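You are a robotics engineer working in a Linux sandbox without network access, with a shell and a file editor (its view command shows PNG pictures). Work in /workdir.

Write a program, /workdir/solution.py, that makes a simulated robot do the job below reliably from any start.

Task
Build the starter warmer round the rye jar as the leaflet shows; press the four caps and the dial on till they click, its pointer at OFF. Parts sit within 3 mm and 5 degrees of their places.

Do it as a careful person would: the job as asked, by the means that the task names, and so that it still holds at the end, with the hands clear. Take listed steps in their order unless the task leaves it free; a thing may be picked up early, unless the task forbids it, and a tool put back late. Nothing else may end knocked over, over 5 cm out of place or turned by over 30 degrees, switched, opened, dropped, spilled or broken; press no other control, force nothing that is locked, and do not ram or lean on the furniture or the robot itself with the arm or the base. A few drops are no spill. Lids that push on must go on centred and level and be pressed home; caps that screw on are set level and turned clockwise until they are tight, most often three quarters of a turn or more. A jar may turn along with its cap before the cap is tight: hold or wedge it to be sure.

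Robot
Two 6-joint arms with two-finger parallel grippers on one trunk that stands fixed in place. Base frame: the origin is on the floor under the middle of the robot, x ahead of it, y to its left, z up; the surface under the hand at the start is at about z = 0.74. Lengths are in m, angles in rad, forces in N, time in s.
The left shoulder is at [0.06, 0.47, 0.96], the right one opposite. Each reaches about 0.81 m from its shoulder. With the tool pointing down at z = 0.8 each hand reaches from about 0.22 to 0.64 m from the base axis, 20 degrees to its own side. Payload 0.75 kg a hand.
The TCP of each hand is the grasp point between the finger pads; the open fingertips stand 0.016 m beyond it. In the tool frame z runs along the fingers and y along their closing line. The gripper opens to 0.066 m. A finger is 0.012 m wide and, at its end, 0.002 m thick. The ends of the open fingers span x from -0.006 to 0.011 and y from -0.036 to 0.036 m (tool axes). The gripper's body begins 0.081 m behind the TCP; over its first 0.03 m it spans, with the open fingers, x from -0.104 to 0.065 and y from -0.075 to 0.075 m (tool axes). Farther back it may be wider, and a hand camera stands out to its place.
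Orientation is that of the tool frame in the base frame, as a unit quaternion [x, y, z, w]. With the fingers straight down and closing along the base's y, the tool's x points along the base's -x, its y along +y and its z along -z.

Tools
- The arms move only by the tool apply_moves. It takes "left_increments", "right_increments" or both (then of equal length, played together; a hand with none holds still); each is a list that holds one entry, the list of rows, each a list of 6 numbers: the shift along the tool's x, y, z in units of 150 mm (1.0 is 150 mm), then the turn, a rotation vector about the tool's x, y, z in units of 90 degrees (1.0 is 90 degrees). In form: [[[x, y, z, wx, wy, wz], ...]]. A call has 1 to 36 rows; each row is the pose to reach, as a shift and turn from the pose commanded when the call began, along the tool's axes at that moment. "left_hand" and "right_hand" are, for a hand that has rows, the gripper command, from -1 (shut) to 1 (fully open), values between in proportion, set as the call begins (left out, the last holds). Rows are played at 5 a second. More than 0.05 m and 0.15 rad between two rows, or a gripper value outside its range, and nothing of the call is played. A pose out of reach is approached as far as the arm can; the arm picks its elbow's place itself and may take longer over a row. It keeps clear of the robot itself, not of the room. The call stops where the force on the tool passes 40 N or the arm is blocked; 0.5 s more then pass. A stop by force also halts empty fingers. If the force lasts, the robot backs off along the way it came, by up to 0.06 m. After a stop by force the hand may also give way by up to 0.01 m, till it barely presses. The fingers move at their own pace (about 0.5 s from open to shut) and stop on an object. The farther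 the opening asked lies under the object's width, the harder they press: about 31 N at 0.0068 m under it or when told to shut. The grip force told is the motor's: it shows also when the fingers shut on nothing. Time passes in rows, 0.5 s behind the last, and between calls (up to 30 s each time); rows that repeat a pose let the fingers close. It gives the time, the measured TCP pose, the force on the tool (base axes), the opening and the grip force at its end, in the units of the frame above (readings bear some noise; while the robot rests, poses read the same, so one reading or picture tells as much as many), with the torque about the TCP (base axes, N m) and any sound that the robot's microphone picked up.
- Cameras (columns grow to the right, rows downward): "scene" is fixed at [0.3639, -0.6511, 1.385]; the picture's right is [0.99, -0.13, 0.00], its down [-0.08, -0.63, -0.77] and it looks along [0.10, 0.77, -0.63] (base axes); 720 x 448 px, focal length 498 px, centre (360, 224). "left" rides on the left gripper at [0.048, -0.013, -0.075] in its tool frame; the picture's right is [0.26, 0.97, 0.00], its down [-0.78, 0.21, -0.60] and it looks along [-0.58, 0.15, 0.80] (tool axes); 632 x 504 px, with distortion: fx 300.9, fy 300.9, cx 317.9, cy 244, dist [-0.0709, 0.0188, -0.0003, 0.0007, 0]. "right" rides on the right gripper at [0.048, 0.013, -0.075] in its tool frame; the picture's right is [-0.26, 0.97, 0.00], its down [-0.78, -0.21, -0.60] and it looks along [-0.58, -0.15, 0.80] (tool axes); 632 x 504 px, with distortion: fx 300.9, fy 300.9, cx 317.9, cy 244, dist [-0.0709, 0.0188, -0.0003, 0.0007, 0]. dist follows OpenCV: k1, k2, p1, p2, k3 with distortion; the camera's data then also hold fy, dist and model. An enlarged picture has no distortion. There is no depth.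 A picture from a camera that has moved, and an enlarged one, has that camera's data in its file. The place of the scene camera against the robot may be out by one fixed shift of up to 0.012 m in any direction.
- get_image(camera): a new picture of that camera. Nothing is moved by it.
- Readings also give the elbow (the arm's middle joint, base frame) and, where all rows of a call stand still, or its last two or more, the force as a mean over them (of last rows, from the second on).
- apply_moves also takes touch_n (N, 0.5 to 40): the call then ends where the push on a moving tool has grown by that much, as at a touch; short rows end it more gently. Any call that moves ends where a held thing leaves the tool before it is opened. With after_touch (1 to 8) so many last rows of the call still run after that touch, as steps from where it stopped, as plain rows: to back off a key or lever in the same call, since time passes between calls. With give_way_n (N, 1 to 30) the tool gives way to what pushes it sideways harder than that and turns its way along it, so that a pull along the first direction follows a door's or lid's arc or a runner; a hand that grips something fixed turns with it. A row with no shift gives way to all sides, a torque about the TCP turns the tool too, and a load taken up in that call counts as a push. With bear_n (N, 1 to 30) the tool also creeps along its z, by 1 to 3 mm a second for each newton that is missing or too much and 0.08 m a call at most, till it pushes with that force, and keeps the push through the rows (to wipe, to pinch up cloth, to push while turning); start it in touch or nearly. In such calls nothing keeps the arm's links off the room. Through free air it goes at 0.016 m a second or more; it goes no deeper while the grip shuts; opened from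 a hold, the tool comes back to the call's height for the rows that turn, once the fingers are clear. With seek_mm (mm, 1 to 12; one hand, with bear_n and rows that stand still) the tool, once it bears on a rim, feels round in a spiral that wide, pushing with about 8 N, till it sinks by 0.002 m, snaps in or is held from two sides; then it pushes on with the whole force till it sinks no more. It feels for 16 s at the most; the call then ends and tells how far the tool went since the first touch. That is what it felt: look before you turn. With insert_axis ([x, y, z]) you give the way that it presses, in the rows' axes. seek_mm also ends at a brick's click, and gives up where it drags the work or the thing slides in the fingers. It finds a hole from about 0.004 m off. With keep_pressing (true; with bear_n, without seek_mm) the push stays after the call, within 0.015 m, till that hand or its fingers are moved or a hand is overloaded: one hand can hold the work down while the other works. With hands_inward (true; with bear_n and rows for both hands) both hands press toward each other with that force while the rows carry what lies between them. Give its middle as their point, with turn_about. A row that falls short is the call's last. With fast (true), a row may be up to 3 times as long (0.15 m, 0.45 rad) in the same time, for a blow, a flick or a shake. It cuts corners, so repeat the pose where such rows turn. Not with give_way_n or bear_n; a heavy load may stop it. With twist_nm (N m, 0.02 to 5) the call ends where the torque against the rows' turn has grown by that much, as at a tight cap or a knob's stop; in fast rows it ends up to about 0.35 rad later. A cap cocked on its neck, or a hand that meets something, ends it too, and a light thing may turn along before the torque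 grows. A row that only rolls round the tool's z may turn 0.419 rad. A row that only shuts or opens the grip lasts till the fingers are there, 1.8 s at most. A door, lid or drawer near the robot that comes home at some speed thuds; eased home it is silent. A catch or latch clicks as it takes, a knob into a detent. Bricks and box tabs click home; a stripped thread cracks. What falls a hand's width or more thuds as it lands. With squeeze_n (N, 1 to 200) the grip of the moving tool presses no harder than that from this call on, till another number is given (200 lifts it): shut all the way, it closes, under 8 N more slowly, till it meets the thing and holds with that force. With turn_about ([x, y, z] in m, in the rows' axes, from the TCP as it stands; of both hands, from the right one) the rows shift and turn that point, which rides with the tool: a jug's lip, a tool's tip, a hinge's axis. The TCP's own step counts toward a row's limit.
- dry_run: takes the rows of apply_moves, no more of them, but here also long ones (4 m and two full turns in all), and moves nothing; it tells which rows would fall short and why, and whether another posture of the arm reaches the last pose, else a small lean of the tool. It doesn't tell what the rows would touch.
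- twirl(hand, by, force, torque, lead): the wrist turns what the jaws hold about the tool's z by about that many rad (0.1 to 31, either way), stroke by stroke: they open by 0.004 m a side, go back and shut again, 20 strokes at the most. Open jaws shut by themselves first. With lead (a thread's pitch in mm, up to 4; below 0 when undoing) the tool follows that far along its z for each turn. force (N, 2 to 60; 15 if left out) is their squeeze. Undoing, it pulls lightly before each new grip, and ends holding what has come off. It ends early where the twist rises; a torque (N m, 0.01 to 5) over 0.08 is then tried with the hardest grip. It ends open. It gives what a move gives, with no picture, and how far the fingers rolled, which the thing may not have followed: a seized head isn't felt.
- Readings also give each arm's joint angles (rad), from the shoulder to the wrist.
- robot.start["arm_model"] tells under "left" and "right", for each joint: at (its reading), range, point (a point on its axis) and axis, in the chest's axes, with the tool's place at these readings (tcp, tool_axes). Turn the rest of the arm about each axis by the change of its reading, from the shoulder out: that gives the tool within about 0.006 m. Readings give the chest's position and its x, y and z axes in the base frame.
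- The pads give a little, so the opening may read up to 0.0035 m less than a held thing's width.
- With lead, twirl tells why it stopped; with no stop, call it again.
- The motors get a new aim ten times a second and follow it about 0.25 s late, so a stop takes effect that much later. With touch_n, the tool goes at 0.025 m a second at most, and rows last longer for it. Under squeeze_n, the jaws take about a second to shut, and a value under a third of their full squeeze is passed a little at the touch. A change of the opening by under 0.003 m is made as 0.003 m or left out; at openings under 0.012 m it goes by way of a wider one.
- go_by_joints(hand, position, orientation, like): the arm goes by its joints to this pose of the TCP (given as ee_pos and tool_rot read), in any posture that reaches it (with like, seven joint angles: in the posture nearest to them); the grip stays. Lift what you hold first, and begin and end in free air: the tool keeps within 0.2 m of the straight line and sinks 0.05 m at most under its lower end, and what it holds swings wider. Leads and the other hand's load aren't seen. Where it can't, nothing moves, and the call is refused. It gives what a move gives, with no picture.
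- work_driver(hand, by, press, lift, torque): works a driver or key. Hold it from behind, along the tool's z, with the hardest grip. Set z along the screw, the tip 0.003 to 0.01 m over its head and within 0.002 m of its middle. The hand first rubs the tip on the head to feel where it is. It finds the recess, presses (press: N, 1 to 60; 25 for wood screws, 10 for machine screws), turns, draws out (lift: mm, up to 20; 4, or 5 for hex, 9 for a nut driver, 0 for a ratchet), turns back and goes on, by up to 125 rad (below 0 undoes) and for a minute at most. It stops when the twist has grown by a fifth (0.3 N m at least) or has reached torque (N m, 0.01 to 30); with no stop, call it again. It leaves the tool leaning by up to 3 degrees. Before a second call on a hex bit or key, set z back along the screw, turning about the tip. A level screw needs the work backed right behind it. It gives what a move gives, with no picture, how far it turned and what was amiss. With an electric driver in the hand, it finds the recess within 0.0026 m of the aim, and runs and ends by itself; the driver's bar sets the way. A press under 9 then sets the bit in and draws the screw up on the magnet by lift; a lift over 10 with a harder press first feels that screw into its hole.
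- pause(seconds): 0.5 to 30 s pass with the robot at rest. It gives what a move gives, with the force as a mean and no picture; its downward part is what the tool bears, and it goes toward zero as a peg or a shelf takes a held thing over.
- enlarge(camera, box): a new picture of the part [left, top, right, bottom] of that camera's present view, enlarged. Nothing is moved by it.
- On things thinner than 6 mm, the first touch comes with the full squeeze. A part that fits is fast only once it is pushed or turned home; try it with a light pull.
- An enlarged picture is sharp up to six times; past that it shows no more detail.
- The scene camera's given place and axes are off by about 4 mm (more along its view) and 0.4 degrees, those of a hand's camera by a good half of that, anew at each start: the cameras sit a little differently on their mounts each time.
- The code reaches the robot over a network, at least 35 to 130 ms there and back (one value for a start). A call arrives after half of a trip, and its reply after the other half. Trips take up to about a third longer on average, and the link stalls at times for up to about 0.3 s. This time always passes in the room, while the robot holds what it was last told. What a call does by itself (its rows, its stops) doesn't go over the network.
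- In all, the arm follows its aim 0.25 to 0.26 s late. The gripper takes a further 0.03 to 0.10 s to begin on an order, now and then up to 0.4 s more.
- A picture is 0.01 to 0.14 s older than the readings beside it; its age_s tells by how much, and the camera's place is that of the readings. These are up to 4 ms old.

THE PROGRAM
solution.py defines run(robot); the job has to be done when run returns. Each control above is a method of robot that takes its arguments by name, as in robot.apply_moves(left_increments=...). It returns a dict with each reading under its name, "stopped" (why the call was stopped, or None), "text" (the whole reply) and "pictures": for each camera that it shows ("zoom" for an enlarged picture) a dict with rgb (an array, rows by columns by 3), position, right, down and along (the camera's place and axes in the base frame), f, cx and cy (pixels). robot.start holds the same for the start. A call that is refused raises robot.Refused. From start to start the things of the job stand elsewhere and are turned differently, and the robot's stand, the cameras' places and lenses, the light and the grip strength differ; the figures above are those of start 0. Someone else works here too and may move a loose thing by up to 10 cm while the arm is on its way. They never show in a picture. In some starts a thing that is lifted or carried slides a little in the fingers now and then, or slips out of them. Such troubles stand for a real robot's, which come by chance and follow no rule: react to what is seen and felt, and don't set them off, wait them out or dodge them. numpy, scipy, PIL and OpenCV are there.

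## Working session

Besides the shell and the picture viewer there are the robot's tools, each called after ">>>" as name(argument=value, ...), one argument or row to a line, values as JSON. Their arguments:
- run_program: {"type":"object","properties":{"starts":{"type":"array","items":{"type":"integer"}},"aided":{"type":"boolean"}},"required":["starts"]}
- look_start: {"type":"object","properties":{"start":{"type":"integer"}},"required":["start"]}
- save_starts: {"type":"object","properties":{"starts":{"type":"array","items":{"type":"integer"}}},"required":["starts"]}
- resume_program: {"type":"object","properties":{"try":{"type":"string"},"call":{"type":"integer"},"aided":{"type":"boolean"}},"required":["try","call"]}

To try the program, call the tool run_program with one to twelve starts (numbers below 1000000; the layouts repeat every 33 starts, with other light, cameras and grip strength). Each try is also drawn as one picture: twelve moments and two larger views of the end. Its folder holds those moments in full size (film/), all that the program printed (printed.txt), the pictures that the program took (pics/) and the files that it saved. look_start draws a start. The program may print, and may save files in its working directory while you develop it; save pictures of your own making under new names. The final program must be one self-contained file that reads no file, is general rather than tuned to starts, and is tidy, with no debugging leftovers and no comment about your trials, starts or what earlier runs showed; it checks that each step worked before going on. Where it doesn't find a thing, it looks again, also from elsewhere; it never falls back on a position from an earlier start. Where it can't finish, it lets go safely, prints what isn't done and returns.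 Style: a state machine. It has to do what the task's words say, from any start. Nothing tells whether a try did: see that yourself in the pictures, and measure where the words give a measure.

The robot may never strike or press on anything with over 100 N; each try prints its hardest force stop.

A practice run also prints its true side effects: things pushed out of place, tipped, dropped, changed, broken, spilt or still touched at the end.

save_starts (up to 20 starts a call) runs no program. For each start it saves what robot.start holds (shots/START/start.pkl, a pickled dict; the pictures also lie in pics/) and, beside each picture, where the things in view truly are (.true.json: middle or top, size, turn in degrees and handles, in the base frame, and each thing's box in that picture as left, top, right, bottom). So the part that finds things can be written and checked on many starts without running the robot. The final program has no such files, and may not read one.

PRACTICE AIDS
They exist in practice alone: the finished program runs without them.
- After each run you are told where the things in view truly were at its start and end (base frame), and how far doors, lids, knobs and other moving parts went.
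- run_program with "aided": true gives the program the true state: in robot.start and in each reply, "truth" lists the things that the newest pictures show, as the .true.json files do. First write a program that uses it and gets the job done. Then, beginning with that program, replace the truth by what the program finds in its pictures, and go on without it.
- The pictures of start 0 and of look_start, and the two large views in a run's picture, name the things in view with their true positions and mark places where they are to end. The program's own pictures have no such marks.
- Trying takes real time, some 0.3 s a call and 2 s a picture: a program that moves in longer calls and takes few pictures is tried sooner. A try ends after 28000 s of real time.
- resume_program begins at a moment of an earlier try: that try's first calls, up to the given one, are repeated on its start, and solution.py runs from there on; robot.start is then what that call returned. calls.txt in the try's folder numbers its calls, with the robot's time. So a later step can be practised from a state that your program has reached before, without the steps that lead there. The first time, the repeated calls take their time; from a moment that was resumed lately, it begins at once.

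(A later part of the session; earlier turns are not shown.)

```bash
cd /workdir && cat src/a_head.py src/b_arm.py
```

```text
"""Builds the starter warmer round the rye jar, in the leaflet's order.

Lengths are in metres and angles in radians. A pose is a 4 x 4 matrix in the robot's base frame.
"""
import itertools
import re
from dataclasses import dataclass
from functools import lru_cache

import cv2
import numpy as np
from scipy.optimize import least_squares
from scipy.spatial import ConvexHull
from scipy.spatial.transform import Rotation

cv2.setNumThreads(1)

MM = 0.001
DEG = np.pi / 180
UP = np.array([0.0, 0.0, 1.0])
TABLE = 0.74


class Setback(Exception):
    """A step did not work; the state machine decides whether to try it again."""


class Lost(Setback):
    """A thing is not where it was taken to be."""

    def __init__(self, thing, how):
        super().__init__(f"the {thing.name} {how}")
        self.thing = thing


# ---------------------------------------------------------------- poses

def rot(vector):
    return cv2.Rodrigues(np.asarray(vector, float))[0]


def rotvec(matrix):
    return Rotation.from_matrix(matrix).as_rotvec()


def pose(turn=np.eye(3), place=(0, 0, 0)):
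    result = np.eye(4)
    result[:3, :3], result[:3, 3] = turn, place
    return result


def flat(x=0.0, y=0.0, z=0.0, yaw=0.0):
    return pose(rot([0, 0, yaw]), (x, y, z))


def inverse(frame):
    return pose(frame[:3, :3].T, -frame[:3, :3].T @ frame[:3, 3])


def twist(six):
    return pose(rot(six[3:]), six[:3])


def untwist(frame):
    return np.r_[frame[:3, 3], rotvec(frame[:3, :3])]


def carry(frame, points):
    return np.asarray(points) @ frame[:3, :3].T + frame[:3, 3]


def raised(frame, height):
    return flat(z=height) @ frame


def yaw_of(frame):
    return np.arctan2(frame[1, 0] - frame[0, 1], frame[0, 0] + frame[1, 1])


def level(frame, z):
    return flat(*frame[:2, 3], z, yaw_of(frame))


def between(a, b, share):
    """The level pose a share of the way from one to another."""
    return flat(*(a[:3, 3] + share * (b[:3, 3] - a[:3, 3])), yaw_of(a) + share * wrap(yaw_of(b) - yaw_of(a)))


def lean_of(frame):
    return np.arccos(np.clip(frame[2, 2], -1, 1))


def wrap(angle, period=2 * np.pi):
    return (angle + period / 2) % period - period / 2


def unit(vectors):
    return vectors / (np.linalg.norm(vectors, axis=-1, keepdims=True) + 1e-12)


def apart(a, b):
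    """Distance between two poses, seen from above."""
    return np.linalg.norm(a[:2, 3] - b[:2, 3])


def pointing_down(place, yaw, tilt=0.0):
    """Tool pose whose camera faces along yaw; tilt swings the fingers that way too."""
    return pose(rot([0, 0, yaw]) @ np.diag([-1.0, 1.0, -1.0]) @ rot([0, -tilt, 0]), place)


# ---------------------------------------------------------------- solids

class Solid:
    """A convex body that can stand in the way of the hand or of a line of sight."""

    def __init__(self, corners):
        self.corners = np.asarray(corners, float)
        self.planes = np.unique(ConvexHull(self.corners).equations.round(7), axis=0)

    def at(self, frame):
        moved = object.__new__(Solid)
        normals = self.planes[:, :3] @ frame[:3, :3].T
        moved.corners = carry(frame, self.corners)
        moved.planes = np.c_[normals, self.planes[:, 3] - normals @ frame[:3, 3]]
        return moved

    def gap(self, points):
        """How far each point lies outside, at the least."""
        return (points @ self.planes[:, :3].T + self.planes[:, 3]).max(-1)

    def skin(self, spacing=0.008):
        """Points over its surface."""
        triangles = self.corners[ConvexHull(self.corners).simplices]
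        count = int(np.linalg.norm(np.ptp(self.corners, axis=0)) / spacing) + 1
        shares = np.array([(a, b, count - a - b) for a in range(count + 1) for b in range(count + 1 - a)]) / count
        points = (shares @ triangles).reshape(-1, 3)
        return np.vstack([self.corners, points[np.unique((points / spacing).round(), axis=0, return_index=True)[1]]])

    def hides(self, eye, points, margin):
        normals, start = self.planes[:, :3], self.planes[:, :3] @ eye + self.planes[:, 3] - margin
        rate = (points - eye) @ normals.T
        cross = -start / np.where(abs(rate) < 1e-12, 1e-12, rate)
        enter = np.where(rate < 0, cross, 0).max(-1)
        leave = np.where(rate >= 0, cross, 1).min(-1)
        return np.maximum(enter, 0) < np.minimum(leave, 1)


class Shape:
    """A convex body as a camera sees it against its background."""

    def __init__(self, corners):
        hull = ConvexHull(corners)
        pairs = np.array([(face, other, *np.delete(hull.simplices[face], k)) for face, others in enumerate(hull.neighbors)
                          for k, other in enumerate(others) if other > face])
        self.planes, self.ends, self.middle = hull.equations[pairs[:, :2]], corners[pairs[:, 2:]], corners.mean(0)

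    def silhouette(self, eye, spacing=0.002, graze=0.0):
        """Rows of point and tangent along the rim, with the body on the left, less the faces that the eye grazes."""
        facing = self.planes @ np.r_[eye, 1] > graze
        ends = self.ends[facing[:, 0] != facing[:, 1]]
        backward = (np.cross(ends[:, 1] - ends[:, 0], self.middle - ends[:, 0]) * (eye - ends[:, 0])).sum(1) < 0
        ends[backward] = ends[backward, ::-1]
        return np.vstack([np.zeros((0, 6))] + [segment(a, b, max(1, round(np.linalg.norm(b - a) / spacing))) for a, b in ends])


def block(x0, x1, y0, y1, z0, z1):
    return Solid([(x, y, z) for x in (x0, x1) for y in (y0, y1) for z in (z0, z1)])


def slab(half_x, half_y, z0, z1):
    return block(-half_x, half_x, -half_y, half_y, z0, z1)


def lathe(*profile, facets=48):
    """The corners of a round body, from pairs of radius and height."""
    return np.vstack([arc(radius, z, facets)[:, :3] for radius, z in profile])


def drum(radius, z0, z1):
    return Solid(lathe((radius, z0), (radius, z1), facets=16))


def segment(start, end, count):
    """Rows of point and tangent along a line."""
    start, end = np.array(start, float), np.array(end, float)
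    shares = (np.arange(count)[:, None] + 0.5) / count
    return np.c_[start + shares * (end - start), np.tile(unit(end - start), (count, 1))]


def rectangle(x0, x1, y0, y1, z, trim, spacing):
    """Rows along the sides of a level rectangle without its corners, anticlockwise from above."""
    sides = (((x0 + trim, y0), (x1 - trim, y0)), ((x1, y0 + trim), (x1, y1 - trim)),
             ((x1 - trim, y1), (x0 + trim, y1)), ((x0, y1 - trim), (x0, y0 + trim)))
    return np.vstack([segment((*a, z), (*b, z), max(2, round(np.hypot(*np.subtract(a, b)) / spacing)))
                      for a, b in sides])


def square(half, z, trim, spacing, x=0.0, y=0.0):
    return rectangle(x - half, x + half, y - half, y + half, z, trim, spacing)


def arc(radius, z, count=48, x=0.0, y=0.0):
    """Rows round a level circle, anticlockwise from above."""
    turns = 2 * np.pi * (np.arange(count) + 0.5) / count
    cos, sin = np.cos(turns), np.sin(turns)
    return np.c_[x + radius * cos, y + radius * sin, np.full(count, z), -sin, cos, np.zeros(count)]


# ---------------------------------------------------------------- arms

UPPER_ARM = np.array([0.05955, 0.0, 0.3])
FOREARM = 0.3
HAND = 0.1998
FINGERTIP = 0.016
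WIDEST = 0.066
LOWEST_JOINTS = np.array([-2.9, -1.6, 0.45, -2.6, 0.3, -2.9])
HIGHEST_JOINTS = np.array([2.9, 1.15, 2.9, 2.6, 2.1, 2.9])
ROW_SHIFT, ROW_TURN, MOST_ROWS = 0.045, 0.14, 36
STIFFNESS = np.array([43, 265, 227, 78, 37, 10])  # of the joints, in N m per radian
FRICTION = 2.5  # the upward force, in newtons, that a hand reads as it sinks freely
TOUCH = 5.0  # the rise in force, in newtons, that tells of a touch
ERRORS = np.array([0.012] * 3 + [0.05] * 3 + [0.002] * 3 + [0.004] * 3 + [0.003, 0.003, 0.0015, 0.005, 0.005])


def finger(sign, opening):
    """One finger in the tool frame, as rings of (z, x from, x to, thickness)."""
    rings = ((FINGERTIP, -0.006, 0.007, 0.002), (-0.016, -0.009, 0.016, 0.012), (-0.052, -0.013, 0.03, 0.02),
             (-0.081, -0.016, 0.03, 0.024))
    return np.array([(x, sign * (opening / 2 + y), z) for z, x0, x1, thick in rings for x in (x0, x1)
                     for y in (0, thick)])


@lru_cache(maxsize=None)
def hand_balls(opening):
    """The fingers, the gripper's body, its camera and the wrist as balls (x, y, z, radius) in the tool frame."""
    fingers = []
    for sign in (-1, 1):
        rings = finger(sign, opening).reshape(-1, 4, 3)
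        rings = np.concatenate([rings, (rings[:, :2] + rings[:, 2:]) / 2], 1)
        fingers += [near + share * (far - near) for near, far in zip(rings, rings[1:]) for share in np.arange(5) / 5]
    body = [(x, y, -0.089) for x in np.linspace(-0.04, 0.04, 7) for y in np.linspace(-0.069, 0.069, 11)]
    bracket = [(x, y, -0.095) for x in np.linspace(-0.098, -0.055, 4) for y in np.linspace(-0.026, 0.026, 5)]
    camera = [(x, y, z) for x, z in ((0.042, -0.074), (0.059, -0.084), (0.059, -0.1), (0.059, -0.116))
              for y in np.linspace(-0.026, 0.026, 5)]
    wrist = [(x, y, z) for z in np.linspace(-0.125, -0.225, 6) for x in (-0.025, 0.025) for y in (-0.025, 0.025)]
    return np.vstack([balls(np.vstack(fingers), 0), balls(body + bracket + camera, 0.011), balls(wrist, 0.025)])


def balls(centres, radius):
    return np.c_[centres, np.full(len(centres), radius)]


class Arm:
    """One arm: its kinematics with the encoder errors taken out, and moves that allow for its friction."""

    def __init__(self, robot, name):
        self.robot, self.name = robot, name
        self.side = side = 1 if name == "left" else -1
        self.shoulder = np.array([0.06, 0.47 * side, 0.96])
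        self.axes = np.array([[0, 0, -side], [0, 1, 0], [0, 1, 0], [0, 0, -side], [0, 1, 0], [0, 0, -side]], float)
        self.links = np.array([self.shoulder, (0, 0, 0), UPPER_ARM, (0, 0, FOREARM), (0, 0, 0), (0, 0, 0)])
        lens = [[0.2561 * side, 0.9666, 0], [-0.7757, 0.2055 * side, -0.5966], [-0.5768, 0.1528 * side, 0.8025]]
        self.drawn_mount = pose(rot(rotvec(np.transpose(lens))), (0.0478, -0.0128 * side, -0.0747))
        self.correct(np.zeros(len(ERRORS)))
        # A joint starts to move once its aim leads its reading by more than this band.
        self.band = np.array([[-1.8, -28, -4, 3 * side - 1.5, -8, -2.5], [1.8, 6, 10, 3 * side + 1.5, 0, 2.5]]) / 1000
        self.load, self.hold = None, None  # what it holds, and the tool's pose in that thing's frame
        self.clicked = False  # whether the last sound was of something snapping home
        self.wood = WOOD  # how this arm's camera shows the table
        self.read(robot.start)
        self.aim = self.joints  # what the joints were last told

    def correct(self, errors):
        """Takes on estimates of the encoder offsets and of how the camera and the shoulder are seated."""
        self.errors, self.offsets = errors, errors[:6]
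        self.mount = self.drawn_mount @ twist(errors[6:12])
        self.root = flat(*self.shoulder) @ twist(np.r_[errors[12:], 0]) @ flat(*-self.shoulder)

    def chain(self, joints):
        frame, frames = np.eye(4), []
        for axis, link, angle in zip(self.axes, self.links, joints):
            frame = frame @ pose(rot(axis * angle), link)
            frames.append(frame)
        return np.array(frames), frame @ flat(z=HAND)

    def forward(self, joints):
        return self.chain(joints)[1]

    def jacobian(self, joints):
        frames, tool = self.chain(joints)
        axes = np.einsum("nij,nj->ni", frames[:, :3, :3], self.axes)
        return np.r_[np.cross(axes, tool[:3, 3] - frames[:, :3, 3]).T, axes.T]

    def solve(self, tool):
        """The joint readings that put the tool truly at this pose, or None where it is out of reach."""
        tool = inverse(self.root) @ tool
        wrist = tool[:3, 3] - HAND * tool[:3, 2] - self.shoulder
        upper, crook = np.linalg.norm(UPPER_ARM), np.arctan2(UPPER_ARM[0], UPPER_ARM[2])
        cosine = (wrist @ wrist - upper ** 2 - FOREARM ** 2) / (2 * upper * FOREARM)
        if abs(cosine) > 1:
            return None
        bend, bearing = np.arccos(cosine), np.arctan2(wrist[1], wrist[0])
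        lift = np.arctan2(np.hypot(*wrist[:2]), wrist[2]) - np.arctan2(FOREARM * np.sin(bend), upper + FOREARM * cosine)
        rest = (rot([0, 0, bearing]) @ rot([0, lift + bend, 0])).T @ tool[:3, :3]
        joints = np.array([-self.side * bearing, lift - crook, bend + crook,
                           -self.side * np.arctan2(rest[1, 2], rest[0, 2]), np.arccos(np.clip(rest[2, 2], -1, 1)),
                           -self.side * np.arctan2(rest[2, 1], -rest[2, 0])]) - self.offsets
        return joints if (joints > LOWEST_JOINTS).all() and (joints < HIGHEST_JOINTS).all() else None

    def drawn_in(self, tool, most=0.3):
        """Joint readings for the nearest pose toward the shoulder that is within reach, or None."""
        inward = unit(self.shoulder[:2] - tool[:2, 3])
        for distance in np.arange(0, most, 0.004):
            joints = self.solve(flat(*inward * distance) @ tool)
            if joints is not None:
                return joints

    def bulk(self, joints, hand):
        """Where the hand's balls, and those of the forearm, lie at these readings."""
        frames, tool = self.chain(joints + self.offsets)
        forearm = np.linspace(frames[2, :3, 3], frames[3, :3, 3], 12)
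        return np.vstack([balls(carry(self.root @ tool, hand[:, :3]), hand[:, 3]), balls(carry(self.root, forearm), 0.04)])

    def read(self, reply):
        """Takes in a reply. The joint angles are coarse, so the finer tool pose corrects them."""
        coarse = np.delete(reply[self.name + "_joint angles"], 2)
        tool, slope = self.forward(coarse), self.jacobian(coarse)
        turn = Rotation.from_quat(reply[self.name + "_tool_rot"]).as_matrix()
        miss = np.r_[reply[self.name + "_ee_pos"] - tool[:3, 3], rotvec(turn @ tool[:3, :3].T)]
        noise = np.diag([0.1] * 3 + [0.7] * 3) ** 2 / 0.6 ** 2
        self.joints = coarse + slope.T @ np.linalg.solve(slope @ slope.T + noise, miss)
        self.opening = reply[self.name + "_opening"]
        self.force = np.array(reply[self.name + "_wrist_force"])

    def tool_at(self, joints):
        return self.root @ self.forward(joints + self.offsets)

    @property
    def tool(self):
        return self.tool_at(self.joints)

    def bearing(self, place):
        return np.arctan2(place[1] - self.shoulder[1], place[0] - self.shoulder[0])

    def play(self, aims, opening=None, touching=False, **options):
        """Plays rows given as joint aims. In free air, the joints that slid tell where the aim truly lies."""
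        start, before = self.aim, self.joints
        origin = inverse(self.forward(start))
        units = np.array([0.15] * 3 + [np.pi / 2] * 3)
        options[self.name + "_increments"] = [[(untwist(origin @ self.forward(aim)) / units).tolist() for aim in aims]]
        if opening is not None:
            options[self.name + "_hand"] = float(np.clip(2 * opening / WIDEST - 1, -1, 1))
        reply = self.robot.apply_moves(**options)
        self.read(reply)
        for sound in re.findall(r"\b(snap|click|pop)", " ".join(re.findall("heard.*", reply["text"]))):
            self.clicked = sound != "pop"
        self.aim = self.joints if reply["stopped"] else aims[-1]
        if not touching:
            lead = self.aim - self.joints
            last_leg = np.sign(aims[-1] - ([start] + list(aims))[-min(len(aims) + 1, 6)])
            slid = ((self.joints - before) * last_leg > 0.01) & (not reply["stopped"])
            self.aim = self.aim + 0.6 * (np.where(slid, self.edge(last_leg), np.clip(lead, *self.band)) - lead)
        return reply

    def edge(self, way):
        """The leads at which the joints are about to move, each one way (1), the other (-1) or not at all (0)."""
        return self.band.mean(0) + way * (self.band[1] - self.band[0]) / 2

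    def aims_along(self, path):
        """Joint aims that make the readings follow a path, with each joint's dead band taken up."""
        aims, previous, lead = [], self.joints, np.clip(self.aim - self.joints, *self.band)
        for joints in path:
            share = np.clip((joints - previous) / 0.001, -1, 1)
            share = np.where(abs(share) < 0.3, 0, share)
            lead = lead + abs(share) * (self.edge(np.sign(share)) - lead)
            aims.append(joints + lead)
            previous = joints
        return aims

    def drive(self, aims, rest=0, **options):
        """Plays joint aims, cut into rows and calls of lawful size; a stop ends it and is left to the caller."""
        rows, previous = [], self.aim
        for aim in aims:
            steps = np.array([self.jacobian(joints) @ (aim - previous) for joints in np.linspace(previous, aim, 4)])
            count = int((np.linalg.norm(steps.reshape(-1, 2, 3), axis=2) / [ROW_SHIFT, ROW_TURN]).max()) + 1
            rows += [previous + (aim - previous) * (k + 1) / count for k in range(count)]
            previous = aim
        rows += rows[-1:] * rest
        for first in range(0, len(rows), MOST_ROWS):
            reply = self.play(rows[first:first + MOST_ROWS], **options)
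            if reply["stopped"]:
                break
        return reply

    def line(self, start, goal, stride=0.035):
        """Joint readings along a straight line between two tool poses, or None where it leaves the reach."""
        shift, turn = goal[:3, 3] - start[:3, 3], rotvec(goal[:3, :3] @ start[:3, :3].T)
        count = int(max(np.linalg.norm(shift) / stride, np.linalg.norm(turn) / 0.12)) + 1
        path = [self.solve(pose(rot(turn * k / count) @ start[:3, :3], start[:3, 3] + shift * k / count))
                for k in range(1, count + 1)]
        if any(joints is None for joints in path) or (abs(np.diff(path, axis=0)) > 1).any():
            return None
        return path

    def shift(self, goal, stride=0.035, **options):
        """Takes the tool along a straight line."""
        path = self.line(self.tool, goal, stride)
        if path is None or abs(path[0] - self.joints).max() > 1:
            raise Setback(f"the {self.name} arm cannot reach {goal[:3, 3].round(3)}")
        self.pursue(path, **options)

    def pursue(self, path, **options):
        """Goes along a path of joint readings on which nothing should stop it."""
        stopped = self.drive(self.aims_along(path), **options)["stopped"]
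        if stopped:
            raise Setback(f"the {self.name} arm was stopped: {stopped}")

    def glide(self, goal, point, gate=0.0, step=0.002):
        """Eases a point of the tool down to its goal, steering it sideways; it lingers at the gate's height till in line.

        Returns how far it ends over the goal: it stops higher where it bears on something.
        """
        lead = np.clip(self.aim - self.joints, *self.band)
        unloaded, behind, waits = max(self.force[2], FRICTION), 0.0, 0
        miss = carry(self.tool, point) - carry(goal, point)
        while miss[2] > 0.0005 and behind < 0.009 and self.force[2] < unloaded + TOUCH:
            inside = miss[2] < gate - 0.006
            down = min(step * (1 + (inside and miss[2] > 0.01)), miss[2] + 0.0005)
            if 0 < miss[2] - gate < 2 * step and np.hypot(*miss[:2]) > 0.0007 and waits < 6:
                down, waits = 0.0003, waits + 1
            here, lower = self.solve(raised(goal, miss[2])), self.solve(raised(goal, miss[2] - down))
            if here is None or lower is None:
                raise Setback(f"the {self.name} arm cannot reach {goal[:3, 3].round(3)}")
            slope = self.jacobian(self.joints + self.offsets)
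            slope = slope[:3] + np.cross(slope[3:].T, self.tool[:3, :3] @ point).T
            move = lower - here
            move[[0, 4]] -= (0.05 if inside else 0.5) * np.linalg.solve(slope[:2, [0, 4]], np.clip(miss[:2], -0.004, 0.004))
            way = np.sign(move) * (abs(move) > 0.0004)
            taken_up = np.where(way * (self.edge(0.6 * way) - lead) > 0, self.edge(0.6 * way) - lead, 0)
            lead = lead + taken_up
            stopped = self.drive([self.aim + taken_up + move], touching=True)["stopped"]
            before, miss = miss, carry(self.tool, point) - carry(goal, point)
            behind = np.inf if stopped else max(0.0, 0.8 * behind + down - (before[2] - miss[2]))
            self.robot.note("glide", miss * 1e3, self.force)
        return miss[2]

    def bear(self, *forces):
        """Presses straight down with each of some forces in turn, till something clicks."""
        anchor, levers = self.joints, -self.jacobian(self.joints + self.offsets)[2]
        for force in forces:
            aim = anchor + self.edge(np.clip(force * levers, -1, 1)) + force * levers / STIFFNESS
            stopped = self.drive(np.linspace(self.aim, aim, 4)[1:], touching=True)["stopped"]
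            self.robot.note("bear", force, self.force, (self.tool[:3, 3] - self.tool_at(anchor)[:3, 3]) * 1e3)
            if stopped or self.clicked:
                break

    def seek(self):
        """Bears down lightly and feels round till the held part sinks into its place, or is held from two sides."""
        self.play([self.aim], touching=True, bear_n=8, seek_mm=4, insert_axis=(-self.tool[2, :3]).tolist())
        self.grip(None)

    def grip(self, opening):
        """Opens or shuts the fingers, or leaves them, while the joints rest in the middle of their dead bands."""
        self.drive([self.joints + self.edge(0)], rest=3, opening=opening, touching=True)

    def has_hold(self):
        """Whether its load is still between the fingers."""
        return self.opening > max(self.load.width - 0.006, 0.0007)

    def looking(self, eye, target, yaw):
        """Tool pose that shows the target above the fingers, from a camera at eye that faces along yaw."""
        sight = self.mount[:3, :3] @ unit(np.array([0.0, -0.42, 1.0]))
        level, wanted = pointing_down((0, 0, 0), yaw)[:3, :3], unit(np.subtract(target, eye))
        axis = np.cross(level @ sight, wanted)
        turn = rot(unit(axis) * np.arctan2(np.linalg.norm(axis), wanted @ level @ sight)) @ level
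        return pose(turn, eye - turn @ self.mount[:3, 3])
```

```bash
cd /workdir && cat src/c_view.py src/d_parts.py
```

```text
# ---------------------------------------------------------------- pictures

WOOD = np.array([180.0, 151.0, 114.0])
# Ranges of the logarithms of red to green, of green, and of blue to green, all against the table's wood.
COLOURS = {"wood": ((-0.07, 0.08), (-0.5, 0.5), (-0.11, 0.11)),
           "white": ((-0.28, -0.07), (0.15, 2), (0.14, 0.42)),
           "steel": ((-0.28, -0.08), (-0.3, 0.5), (0.16, 0.42)),
           "black": ((-0.3, 0.1), (-4, -0.33), (0.05, 0.5)),
           "teal": ((-4, -0.3), (-4, 0.35), (0.02, 0.45)),
           "gold": ((-0.16, 0.22), (-0.9, 1), (-4, -0.28)),
           "orange": ((0.2, 4), (-1.2, 0.5), (-4, 0.05))}


class View:
    """A picture with the pose of its camera. Its features are per-pixel measures of colour."""

    def __init__(self, picture, arm=None):
        self.rgb = np.asarray(picture["rgb"])
        self.size = np.array(self.rgb.shape[1::-1])
        self.focal, self.centre = picture["f"], np.array([picture["cx"], picture["cy"]])
        self.distortion = picture.get("dist")
        axes = np.stack([picture["right"], picture["down"], picture["along"]], 1)
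        self.told = pose(rot(rotvec(axes)), picture["position"])
        self.arm, self.features = arm, {}
        if arm:
            self.joints, self.opening = arm.joints, arm.opening
        self.place()

    def place(self):
        """Sets the camera's pose by what is now known of its arm."""
        self.frame, self.fingers = self.told, []
        if self.arm:
            self.tool = self.arm.tool_at(self.joints)
            self.frame = self.tool @ self.arm.mount
            self.fingers = [Solid(finger(sign, self.opening)).at(self.tool) for sign in (-1, 1)]
        self.eye = self.frame[:3, 3]

    def pixels(self, points):
        seen = (points - self.eye) @ self.frame[:3, :3]
        depth = np.maximum(seen[..., 2], 1e-3)
        x, y = seen[..., 0] / depth, seen[..., 1] / depth
        if self.distortion is not None:
            k1, k2, p1, p2, k3 = self.distortion
            r2 = np.minimum(x * x + y * y, 4)
            gain = 1 + r2 * (k1 + r2 * (k2 + r2 * k3))
            x, y = x * gain + 2 * p1 * x * y + p2 * (r2 + 2 * x * x), y * gain + p1 * (r2 + 2 * y * y) + 2 * p2 * x * y
        return np.stack([x, y], -1) * self.focal + self.centre

    def shows(self, points, screens=(), margin=0.002):
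        """Which points lie in the picture and behind neither a finger nor one of the screens."""
        pixels = self.pixels(points)
        shown = ((pixels > 3) & (pixels < self.size - 4)).all(-1)
        for solid in self.fingers:
            shown &= ~solid.hides(self.eye, points, margin)
        for solid in screens:
            shown &= ~solid.hides(self.eye, points, 0.001)
        return shown

    def shade(self, solids, margin):
        """The part of the picture that some solids cover, widened by so many pixels."""
        image = np.zeros(self.rgb.shape[:2], "u1")
        for solid in solids:
            ahead = solid.corners[(solid.corners - self.eye) @ self.frame[:3, 2] > 0.02]
            if len(ahead):
                cv2.fillConvexPoly(image, cv2.convexHull(self.pixels(ahead).astype("i4")), 1)
        return cv2.dilate(image, np.ones((2 * margin + 1, 2 * margin + 1), "u1"))

    def feature(self, name):
        if name not in self.features:
            if len(self.features) > 2:
                self.features.clear()
            wood = self.arm.wood if self.arm else WOOD
            self.features[name] = colour_feature(self.rgb * (WOOD / wood).astype("f4"), name)
        return self.features[name]

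    def mask(self, colour):
        """Where the picture shows one of the colours, from 0 to 1."""
        logs = np.log(cv2.GaussianBlur(self.rgb.astype("f4"), (0, 0), 0.8) + 3) - np.log(self.arm.wood + 3).astype("f4")
        logs[..., ::2] -= logs[..., 1:2]
        low, high = np.array(COLOURS[colour], "f4").T
        return np.clip(np.minimum(logs - low, high - logs).min(-1) / 0.04 + 0.5, 0, 1)


def colour_feature(rgb, name):
    red, green, blue = cv2.split(rgb)
    if name == "teal":
        return 150 * np.log((green + 25) / (red + 25))
    if name == "gold":
        return 150 * np.log((green + 25) / (blue + 25))
    if name == "glass":
        return 100 * np.log(cv2.merge([(blue + 25) ** 2 / (red + 25) ** 2, green + 25]))
    return {"red": red, "blue": blue}[name]


def sample(image, pixels):
    pixels = np.clip(pixels, -1e4, 1e4).astype("f4")
    return cv2.remap(image, pixels[..., 0], pixels[..., 1], cv2.INTER_LINEAR, borderMode=cv2.BORDER_REPLICATE)


def nearest_edges(image, pixels, normals, sign, reach):
    """Offset along each normal to the best edge of the given sign (0: any change of several features), and that edge's strength."""
    steps = np.arange(-reach - 2, reach + 2.01, 0.5)
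    across = pixels[:, None] + steps[None, :, None] * normals[:, None]
    along = (normals[:, ::-1] * [-1, 1])[:, None]
    profile = sum(sample(image, across + k * along) for k in (-1.5, -0.5, 0.5, 1.5)) / 4
    slope = (profile[:, 4:] - profile[:, :-4] + profile[:, 3:-1] - profile[:, 1:-3]) / 3
    slope = slope * sign if sign else np.linalg.norm(slope, axis=-1)
    inner, steps = slope[:, 1:-1], steps[3:-3]
    merit = np.where((inner >= slope[:, :-2]) & (inner > slope[:, 2:]), inner, 0) * np.exp(-0.5 * (steps / reach) ** 2)
    best, rows = merit.argmax(1), np.arange(len(pixels))
    before, peak, after = (slope[rows, best + k] for k in range(3))
    finer = np.clip(0.5 * (before - after) / np.minimum(before - 2 * peak + after, -1e-6), -1, 1)
    return steps[best] + 0.5 * finer, np.where(merit.max(1) > 0, peak, 0)


def halfway(rgb, pixels, normals):
    """Offset along each normal to where the colour has changed by half; ratios of colours put an edge off that."""
    steps = np.linspace(-2.5, 2.5, 11)
    across = pixels[:, None] + steps[None, :, None] * normals[:, None]
    along = (normals[:, ::-1] * [-1, 1])[:, None]
    profile = sum(sample(rgb, across + k * along).astype(float) for k in (-1.5, -0.5, 0.5, 1.5))
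    change = profile[:, -1:] - profile[:, :1]
    share = np.clip(((profile - profile[:, :1]) * change).sum(-1) / ((change ** 2).sum(-1) + 1), 0, 1)
    return 2.75 - 0.5 * share.sum(1)


# An outline is a list of (feature, sign, rows of point and tangent). With sign 1 the feature is
# higher on the tangent's left as the camera sees it, with -1 lower; with 0 it just differs.

def joined(*pieces):
    """One outline from triples of an outline, the pose at which it stands and the solids that may hide it."""
    def outline(eye):
        for piece, frame, screens in pieces:
            for name, sign, rows in piece(carry(inverse(frame), eye)):
                rows = np.c_[carry(frame, rows[:, :3]), rows[:, 3:] @ frame[:3, :3].T]
                for solid in screens:
                    rows = rows[~solid.hides(eye, rows[:, :3], 0.001)]
                yield name, sign, rows
    return outline


@dataclass
class Fit:
    frame: np.ndarray
    support: float  # the share of the outline in view that was found in the pictures
    count: int  # how many outline points were found
    sought: int  # and how many were in view
    information: np.ndarray


def measure(view, outline, frame, reach, screens):
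    """Looks for an outline's edges near where a pose puts them; reach is in pixels."""
    found = []
    for name, sign, rows in outline(carry(inverse(frame), view.eye)):
        rows = rows[view.shows(carry(frame, rows[:, :3]), screens)]
        if len(rows):
            points = carry(frame, rows[:, :3])
            pixels = view.pixels(points)
            tangents = unit(view.pixels(points + 1e-4 * rows[:, 3:] @ frame[:3, :3].T) - pixels)
            normals = tangents[:, ::-1] * [1, -1]
            offsets, strengths = nearest_edges(view.feature(name), pixels, normals, sign, reach)
            pixels = pixels + offsets[:, None] * normals
            if name in ("teal", "gold"):
                pixels = pixels + halfway(view.rgb, pixels, normals)[:, None] * normals
            found.append(np.c_[rows[:, :3], pixels, normals, strengths])
    return np.vstack(found) if found else np.zeros((0, 8))


def fit(views, outline, guess, spread, reaches, screens=(), prior=None):
    """Moves a pose till its outline lies on the pictures' edges.

    spread is how far the pose may lie from the prior (by default the guess), along and about its own
    axes; reaches are the search distances of the passes, in metres.
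    """
    frame, prior = guess, guess if prior is None else prior
    stiffness = np.diag(1 / np.square(spread))
    for reach in reaches:
        marks = []
        for view in views:
            pixels = np.clip(reach * view.focal / np.linalg.norm(frame[:3, 3] - view.eye), 1.5, 40)
            marks.append((view, pixels, measure(view, outline, frame, pixels, screens)))
        for _ in range(4):
            information, pull, count, total = np.zeros((6, 6)), np.zeros(6), 0, 0
            for view, pixels, rows in marks:
                total += len(rows)
                rows = rows[rows[:, 7] > 1.5]
                points, normals = carry(frame, rows[:, :3]), rows[:, 5:7]
                here = view.pixels(points)
                miss = ((here - rows[:, 3:5]) * normals).sum(1)
                slope = np.stack([((view.pixels(points + 1e-5 * axis) - here) * normals).sum(1) / 1e-5
                                  for axis in frame[:3, :3].T], 1)
                slope = np.c_[slope, np.cross(rows[:, :3], slope)]
                weight = 1 / (1 + (miss / (0.3 * pixels)) ** 2) ** 2 / (0.7 + 0.15 * pixels) ** 2
                information += slope.T @ (slope * weight[:, None])
                pull += slope.T @ (weight * miss)
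                count += int(((abs(miss) < 0.4 * pixels) & (rows[:, 7] > 5)).sum())
            pull += stiffness @ untwist(inverse(prior) @ frame)
            frame = frame @ twist(-np.linalg.solve(information + stiffness, pull))
    return Fit(frame, count / max(total, 1), count, total, information)


class Grid:
    """A level patch of the room, as a picture from above: columns along x, rows along y."""

    def __init__(self, x0, x1, y0, y1, cell):
        self.xs, self.ys, self.cell = np.arange(x0, x1, cell), np.arange(y0, y1, cell), cell

    def points(self, z):
        x, y = np.meshgrid(self.xs, self.ys)
        return np.stack([x, y, np.full_like(x, z)], -1)

    def seen(self, view, image, z):
        """What a view's image shows at each cell at height z, and where it shows anything."""
        points = self.points(z)
        shown = view.shows(points[::3, ::3], margin=0.004).repeat(3, 0).repeat(3, 1)
        return sample(image, view.pixels(points)), shown[:len(self.ys), :len(self.xs)]

    def cells(self, points):
        return np.round((points[..., :2] - (self.xs[0], self.ys[0])) / self.cell).astype(int)

    def covered(self, solid):
        """The cells that lie under a solid."""
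        mask = np.zeros((len(self.ys), len(self.xs)), "u1")
        return cv2.fillConvexPoly(mask, cv2.convexHull(self.cells(solid.corners).astype("i4")), 1) > 0

    def stencil(self, half, yaw=0.0):
        """The x and y of a square of cells, in axes turned by yaw."""
        steps = np.arange(-int(half / self.cell), int(half / self.cell) + 1) * self.cell
        x, y = np.meshgrid(steps, steps)
        return x * np.cos(yaw) + y * np.sin(yaw), y * np.cos(yaw) - x * np.sin(yaw)

    def peaks(self, score, count, distance):
        """The highest cells of a score, each at least so far from the others, as (score, row, column)."""
        score, found = score.copy(), []
        for _ in range(count):
            row, column = np.unravel_index(score.argmax(), score.shape)
            found.append((score[row, column], row, column))
            cv2.circle(score, (int(column), int(row)), int(distance / self.cell), -1e9, -1)
        return found


def spread_over(image, stencil):
    return cv2.filter2D(image.astype("f4"), -1, stencil.astype("f4"), borderType=cv2.BORDER_CONSTANT)


def likeness(image, shown, pattern, area):
    """Normalised correlation of a pattern over its area with the shown part of an image."""
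    shown = shown.astype("f4")
    image = (image - image.mean()) / (image.std() + 1e-6) * shown
    cells = spread_over(shown, area) + 1e-3
    sum_image, sum_pattern = spread_over(image, area), spread_over(shown, pattern * area)
    both = spread_over(image, pattern * area) - sum_image * sum_pattern / cells
    own = spread_over(image * image, area) - sum_image ** 2 / cells
    other = spread_over(shown, pattern ** 2 * area) - sum_pattern ** 2 / cells
    return np.where(cells > 0.6 * area.sum(), both / np.sqrt(np.maximum(own * other, 1)), 0)


# ---------------------------------------------------------------- the things on the table

BASE_TOP = 0.772
RACK_TOP = 0.766
RACK_FLOOR = 0.746
CORNERS = 0.05 * np.array([(1, 1), (-1, 1), (-1, -1), (1, -1)])
QUARTER = np.pi / 2


class Thing:
    """Something on the table. Its frame lies in the middle of its foot, unless its kind says otherwise."""
    period = 0.0  # the turn after which it looks the same; 0 for a round thing
    floor = TABLE  # the height of its frame where it waits
    levels = (0.0,)  # the heights in its frame at which its pattern is seen
    least = 0.75  # the likeness to its pattern that a find must have
    grips = ((0.0, 0.0, np.arange(0, 360, 15) * DEG),)  # where it may be held, and which ways the hand may face
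    lowest = 0.0025  # how far down the fingertips go on it
    bite = 0.004  # how far behind the fingertips it lies
    spare = 0.016  # how much wider than its width the fingers open
    tilts = (-40, 45)  # how far, in degrees, the hand that holds it may tilt
    lift = 0.012  # how far it goes straight up from where it waits
    clicks = False  # whether it has to be pressed on till it clicks
    racked = False  # whether it waits upright in a rack
    swing = 0.03  # how far it may have turned between the fingers, as far as a picture can tell

    def __init__(self, frame):
        self.frame = self.home = frame
        self.riders = []  # the things that stand in it or on it

    def move(self, frame):
        """Notes a new pose, for its riders too."""
        for rider in self.riders:
            rider.frame = frame @ inverse(self.frame) @ rider.frame
        self.frame = frame

    def bodies(self):
        return [solid.at(self.frame) for solid in self.solids]

    @classmethod
    def opening(cls):
        return min(cls.width + cls.spare, WIDEST)

    @classmethod
    @lru_cache(maxsize=None)
    def skin(cls):
        return np.vstack([solid.skin() for solid in cls.solids])

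    @classmethod
    @lru_cache(maxsize=None)
    def holds(cls, degrees):
        """The poses, in its own frame, at which a hand with this tilt can hold it with the gripper's body clear."""
        tilt, body, holds = degrees * DEG, hand_balls(WIDEST)[hand_balls(WIDEST)[:, 3] > 0], []
        for x, y, facings in cls.grips:
            for facing in facings:
                hold = pointing_down((0, 0, 0), facing, tilt)
                pad = carry(hold, [0.0005, 0, FINGERTIP - cls.bite])
                hold[:3, 3] = x - pad[0], y - pad[1], cls.lowest + FINGERTIP * np.cos(tilt) + 0.0065 * abs(np.sin(tilt))
                if all((solid.gap(carry(hold, body[:, :3])) > body[:, 3]).all() for solid in cls.solids):
                    holds.append(hold)
        return holds

    @classmethod
    def yaws(cls):
        return np.arange(0, cls.period, 5 * DEG) if cls.period else np.zeros(1)

    @classmethod
    def mosaic(cls, views, grid):
        """How much of the thing's colour the views show at each cell, and which cells they show."""
        total, count = 0, 0
        for view in views:
            mask = view.mask(cls.colour)
            images, shown = zip(*[grid.seen(view, mask, cls.floor + level) for level in cls.levels])
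            total, count = total + np.min(images, 0) * np.all(shown, 0), count + np.all(shown, 0)
        return total / np.maximum(count, 1), count > 0

    @classmethod
    def pattern(cls, x, y):
        """How it looks from above, and the area that this pattern covers."""
        return 1.0 * (np.hypot(x, y) < cls.radius), 1.0 * (np.hypot(x, y) < cls.radius + 0.01)

    @classmethod
    def turned(cls, frame, views):
        """Settles the turn of a find whose pattern does not tell it."""
        return frame


class Leaflet(Thing):
    """Its frame lies in the middle of its front edge."""
    name, colour, radius, period = "leaflet", "wood", 0.21, 2 * np.pi
    least = 0.5
    solids = [Solid([(x, y, z) for x, z in ((0, 0), (0.15, 0.28), (0.3, 0)) for y in (-0.215, 0.215)])]

    @classmethod
    def yaws(cls):
        return np.arange(-30, 31, 2) * DEG

    @classmethod
    def pattern(cls, x, y):
        return 1.0 - (x > 0) * (abs(y) < 0.203), 1.0 * (abs(x - 0.01) < 0.03) * (abs(y) < 0.23)

    @staticmethod
    def outline(eye):
        return [("blue", 1, segment((0, 0.19, 0), (0, -0.19, 0), 60))]


class Base(Thing):
    """Its frame lies in the middle of the ring, on the top face, with the dial's panel toward -y."""
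    name, radius, period, floor = "base", 0.145, 2 * np.pi, BASE_TOP
    solids = [block(-0.068, 0.068, -0.125, 0.068, TABLE - BASE_TOP, 0)]
    least = 0.4
    # It is held by the outer wall of a socket.
    grips = ([(0.063 * np.sign(x), y, (QUARTER, -QUARTER)) for x, y in CORNERS]
             + [(x, 0.063, (0, np.pi)) for x in (-0.05, 0.05)])
    width, spare, lowest, bite, height, tilts = 0.01, 0.011, -0.006, 0.006, 0.0, (-20, 35)

    @classmethod
    def mosaic(cls, views, grid):
        return brightest(views, grid, "blue", cls.floor)

    @classmethod
    def pattern(cls, x, y):
        socket = (abs(abs(x) - 0.05) < 0.0095) & (abs(abs(y) - 0.05) < 0.0095)
        panel = (abs(x) < 0.062) & (abs(y + 0.093) < 0.027)
        beyond = np.maximum(abs(x) - 0.068, abs(y + 0.0285) - 0.0965)
        return (beyond < 0) * (1 - 0.9 * socket - 0.25 * panel), 1.0 * (beyond < 0.015)

    @staticmethod
    def outline(eye):
        return [("blue", 1, rectangle(-0.068, 0.068, -0.125, 0.068, 0, 0.01, 0.005)),
                ("blue", -1, rectangle(-0.0618, 0.0618, -0.12, -0.0663, 0, 0.003, 0.006)),
                ("blue", -1, np.vstack([square(0.0095, 0, 0.002, 0.004, x, y) for x, y in CORNERS]))]


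class PaneRack(Thing):
    name, radius, period, levels = "pane rack", 0.106, np.pi, (RACK_TOP - TABLE,)
    least = 0.4
    solids = [slab(0.055, 0.09, 0, RACK_TOP - TABLE)]
    slots, easy_reach = 0.045 * (np.arange(4) - 1.5), 0.578

    @classmethod
    def mosaic(cls, views, grid):
        return brightest(views, grid, "red", RACK_TOP, most=1.35 * WOOD[0])

    @classmethod
    def pattern(cls, x, y):
        slot = (abs(x) < 0.046) & (abs(y[..., None] - cls.slots).min(-1) < 0.004)
        beyond = np.maximum(abs(x) - 0.055, abs(y) - 0.09)
        return (beyond < 0) * (1 - 1.2 * slot), 1.0 * (beyond < 0.008)

    @classmethod
    def outline(cls, eye):
        z = RACK_TOP - TABLE
        return [("red", 1, rectangle(-0.0545, 0.0545, -0.0895, 0.0895, z, 0.004, 0.005)),
                ("red", -1, np.vstack([rectangle(-0.047, 0.047, y - 0.003, y + 0.003, z, 0.001, 0.008) for y in cls.slots]))]


class PostRack(Thing):
    """It is known by the posts that stand in it."""
    name, colour, radius, period, least = "post rack", "teal", 0.085, np.pi, 0.4
    levels = (0.035, 0.055, 0.075, 0.095, 0.115)
    solids = [slab(0.024, 0.1, 0, RACK_TOP - TABLE)]
    slots, easy_reach = 0.05 * (np.arange(4) - 1.5), 0.6

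    @classmethod
    def yaws(cls):
        return np.arange(0, 180, 2) * DEG

    @classmethod
    def pattern(cls, x, y):
        post = (abs(x) < 0.009) & (abs(y[..., None] - cls.slots).min(-1) < 0.009)
        return 1.0 * post, 1.0 * (abs(x) < 0.022) * (abs(y) < 0.1)

    @classmethod
    def outline(cls, eye):
        return joined(*[(Post.outline, flat(0, y, RACK_FLOOR - TABLE), ()) for y in cls.slots])(eye)


class Dial(Thing):
    """Its pointer lies along x."""
    name, colour, radius, height = "dial", "orange", 0.013, 0.017
    levels = (0.004, 0.016)
    least, width, lowest, bite, clicks = 0.6, 0.026, 0.004, 0.006, True
    solids = [drum(radius, 0, height)]
    shape = Shape(lathe((radius, 0), (radius, 0.0152), (radius - MM, 0.0162)))
    pointer = Shape(block(0.002, 0.0125, -0.00095, 0.00095, 0.0162, height).corners)

    @classmethod
    def outline(cls, eye):
        pointer = cls.pointer.silhouette(eye, 0.0007)
        return [("teal", -1, cls.shape.silhouette(eye)), ("red", -1, pointer[abs(pointer[:, 3]) > 0.5])]

    @classmethod
    def turned(cls, frame, views):
        rings = carry(frame, [arc(radius, cls.height, 90)[:, :3] for radius in (0.005, 0.007, 0.009, 0.0105)])
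        light = sum(np.where(view.shows(rings), sample(view.feature("red"), view.pixels(rings)), 255) for view in views)
        return frame @ flat(yaw=(light.sum(0).argmin() + 0.5) * 4 * DEG)


class Plate(Thing):
    name, colour, radius, height = "heat plate", "steel", 0.029, 0.012
    levels = (height,)
    least, width, lowest, bite = 0.8, 0.058, 0.0045, 0.003
    solids = [drum(radius, 0, height)]

    @classmethod
    def outline(cls, eye):
        return [("blue", 1, arc(0.02755, cls.height, 72))]


class Jar(Thing):
    name, colour, radius, height = "jar", "gold", 0.027, 0.076
    levels = (0.066, 0.075)
    least, width, lowest, bite, tilts = 0.6, 0.054, 0.054, 0.012, (-20, 60)
    solids = [drum(radius, 0, height)]
    shape = Shape(lathe((0.0257, 0.065), (0.0257, height - MM), (0.0247, height)))

    @classmethod
    def outline(cls, eye):
        return [("gold", 1, cls.shape.silhouette(eye))]


class Post(Thing):
    name, colour, radius, period, floor = "post", "teal", 0.009, QUARTER, RACK_FLOOR
    shoulder, height, racked = 0.118, 0.134, True
    levels = (0.03, 0.05, 0.07, 0.09, 0.11)
    solids = [slab(0.008, 0.008, 0, shoulder), drum(0.003, shoulder, height)]
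    grips = ((0.0, 0.0, np.arange(4) * QUARTER),)
    least, width, spare, lowest, bite, tilts, lift = 0.4, 0.016, 0.012, 0.075, FINGERTIP, (-25, 10), 0.028
    shape = Shape(solids[0].corners)

    @classmethod
    def yaws(cls):
        return np.zeros(1)

    @classmethod
    def outline(cls, eye):
        """The long edges of the faces that show their colour, the foot, and the far ends of the prongs."""
        rows = cls.shape.silhouette(eye, 0.0008, graze=0.012)
        upright, top = abs(rows[:, 5]) > 0.5, rows[:, 2] > cls.shoulder - MM
        prong = (abs(rows[:, :2]).min(1) > 0.0042) & (abs(rows[:, :2]).min(1) < 0.0075)
        far = rows[:, :2] @ unit(eye[:2]) < -0.005
        return [("teal", 1, np.vstack([rows[upright][::4], rows[~upright & ~top], rows[~upright & top & prong & far]]))]


class Pane(Thing):
    """Its face lies along x and z."""
    name, radius, period, floor, height, racked = "pane", 0.0455, np.pi, RACK_FLOOR, 0.096, True
    solids = [slab(0.0455, 0.0015, 0, height)]
    grips = ((0.0, 0.0, (0, np.pi)),)
    width, spare, lowest, bite, tilts, lift, swing = 0.003, 0.011, 0.062, FINGERTIP, (-25, 15), 0.028, 0.004

    @classmethod
    def outline(cls, eye):
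        """The strip of its top edge with the nearer bevel, and the faint rim of its face."""
        end, bend, top, face = cls.radius, cls.radius - 0.003, cls.height, 0.0015
        lines = [((x, -face, z), (x, face, z), 5) for x, z in ((-bend, top), (bend, top), (end, top - 0.003))]
        for y in (-face, face):
            lines += [((-bend, y, top), (0.015, y, top), 12), ((0.015, y, top), (bend, y, top), 12),
                      ((bend, y, top), (end, y, top - 0.003), 3)]
        y = face if abs(eye[0]) < end else -face
        lines += [((end, y, top - 0.005), (end, y, 0.06), 14), ((end, y, 0.06), (end, y, 0.003), 12),
                  ((bend, face, 0), (-bend, face, 0), 14)]
        mirror = np.r_[np.copysign(1, eye[:2]), 1]
        return [("glass", 0, np.vstack([segment(a * mirror, b * mirror, count) for a, b, count in lines]))]


class Frame(Thing):
    name, colour, radius, height, period = "top frame", "white", 0.087, 0.008, QUARTER
    levels = (height,)
    solids = [block(0.038, 0.061, -0.061, 0.061, 0, 0.008).at(flat(yaw=k * QUARTER)) for k in range(4)]
    grips = [(0.0495 * np.cos(a), 0.0495 * np.sin(a), (a + QUARTER, a - QUARTER)) for a in np.arange(4) * QUARTER]
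    width, lowest, bite, tilts = 0.023, 0.0015, 0.003, (-20, 35)

    @classmethod
    def pattern(cls, x, y):
        out = np.maximum(abs(x), abs(y))
        return 1.0 * (out > 0.038) * (out < 0.061), 1.0 * (out < 0.07)

    @classmethod
    def outline(cls, eye):
        return [("blue", 1, square(0.0606, cls.height, 0.008, 0.004)),
                ("blue", -1, np.vstack([square(0.0384, cls.height, 0.003, 0.004)]
                                       + [arc(0.0038, cls.height, 10, x, y) for x, y in CORNERS]))]


class Cap(Thing):
    name, colour, radius, height = "cap", "black", 0.009, 0.012
    levels = (0.002, 0.011)
    width, lowest, clicks = 0.018, 0.0035, True
    solids = [drum(radius, 0, height)]
    shape = Shape(lathe((radius, 0), (radius, height - 1.2 * MM), (radius - 1.2 * MM, height)))

    @classmethod
    def outline(cls, eye):
        return [("red", -1, cls.shape.silhouette(eye))]


class Lid(Thing):
    name, colour, radius, height, period = "lid", "teal", 0.057, 0.03, QUARTER
    levels = (0.009,)
    width, lowest, bite = 0.02, 0.014, 0.007
    solids = [slab(0.043, 0.043, 0, 0.01), drum(0.01, 0.01, height)]
    shape = Shape(np.vstack([lathe((0.0118, 0.0058), (0.0118, 0.008), (0.011, 0.009), facets=32) + (x, y, 0)
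                             for x, y in 0.62 * CORNERS]))

    @classmethod
    def pattern(cls, x, y):
        beyond = np.hypot(np.maximum(abs(x) - 0.031, 0), np.maximum(abs(y) - 0.031, 0)) - 0.012
        return 1.0 * (beyond < 0), 1.0 * (beyond < 0.012)

    @classmethod
    def outline(cls, eye):
        return [("teal", 1, cls.shape.silhouette(eye, 0.003))]


def brightest(views, grid, feature, z, most=np.inf):
    """The brightest that any of the views shows at each cell, and which cells they show."""
    images, shown = zip(*[grid.seen(view, cv2.GaussianBlur(view.feature(feature), (0, 0), view.focal / 400), z)
                          for view in views])
    return np.minimum(np.max(np.multiply(images, shown), 0), most), np.any(shown, 0)


def candidates(kind, views, area, count, others=()):
    """The places in an area (x from, to, y from, to) that look most like a kind of thing, off the other solids."""
    grid = Grid(*area, np.clip(kind.radius / 40, 0.0015, 0.004))
    image, shown = kind.mosaic(views, grid)
    yaws = kind.yaws()
    scores = np.array([likeness(image, shown, *kind.pattern(*grid.stencil(kind.radius + 0.025, yaw))) for yaw in yaws])
    best = scores.max(0)
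    for solid in others:
        best[grid.covered(solid)] = 0
    return [(score, flat(grid.xs[column], grid.ys[row], kind.floor, yaws[scores[:, row, column].argmax()]))
            for score, row, column in grid.peaks(best, count, kind.radius * 1.5) if score > kind.least]
```

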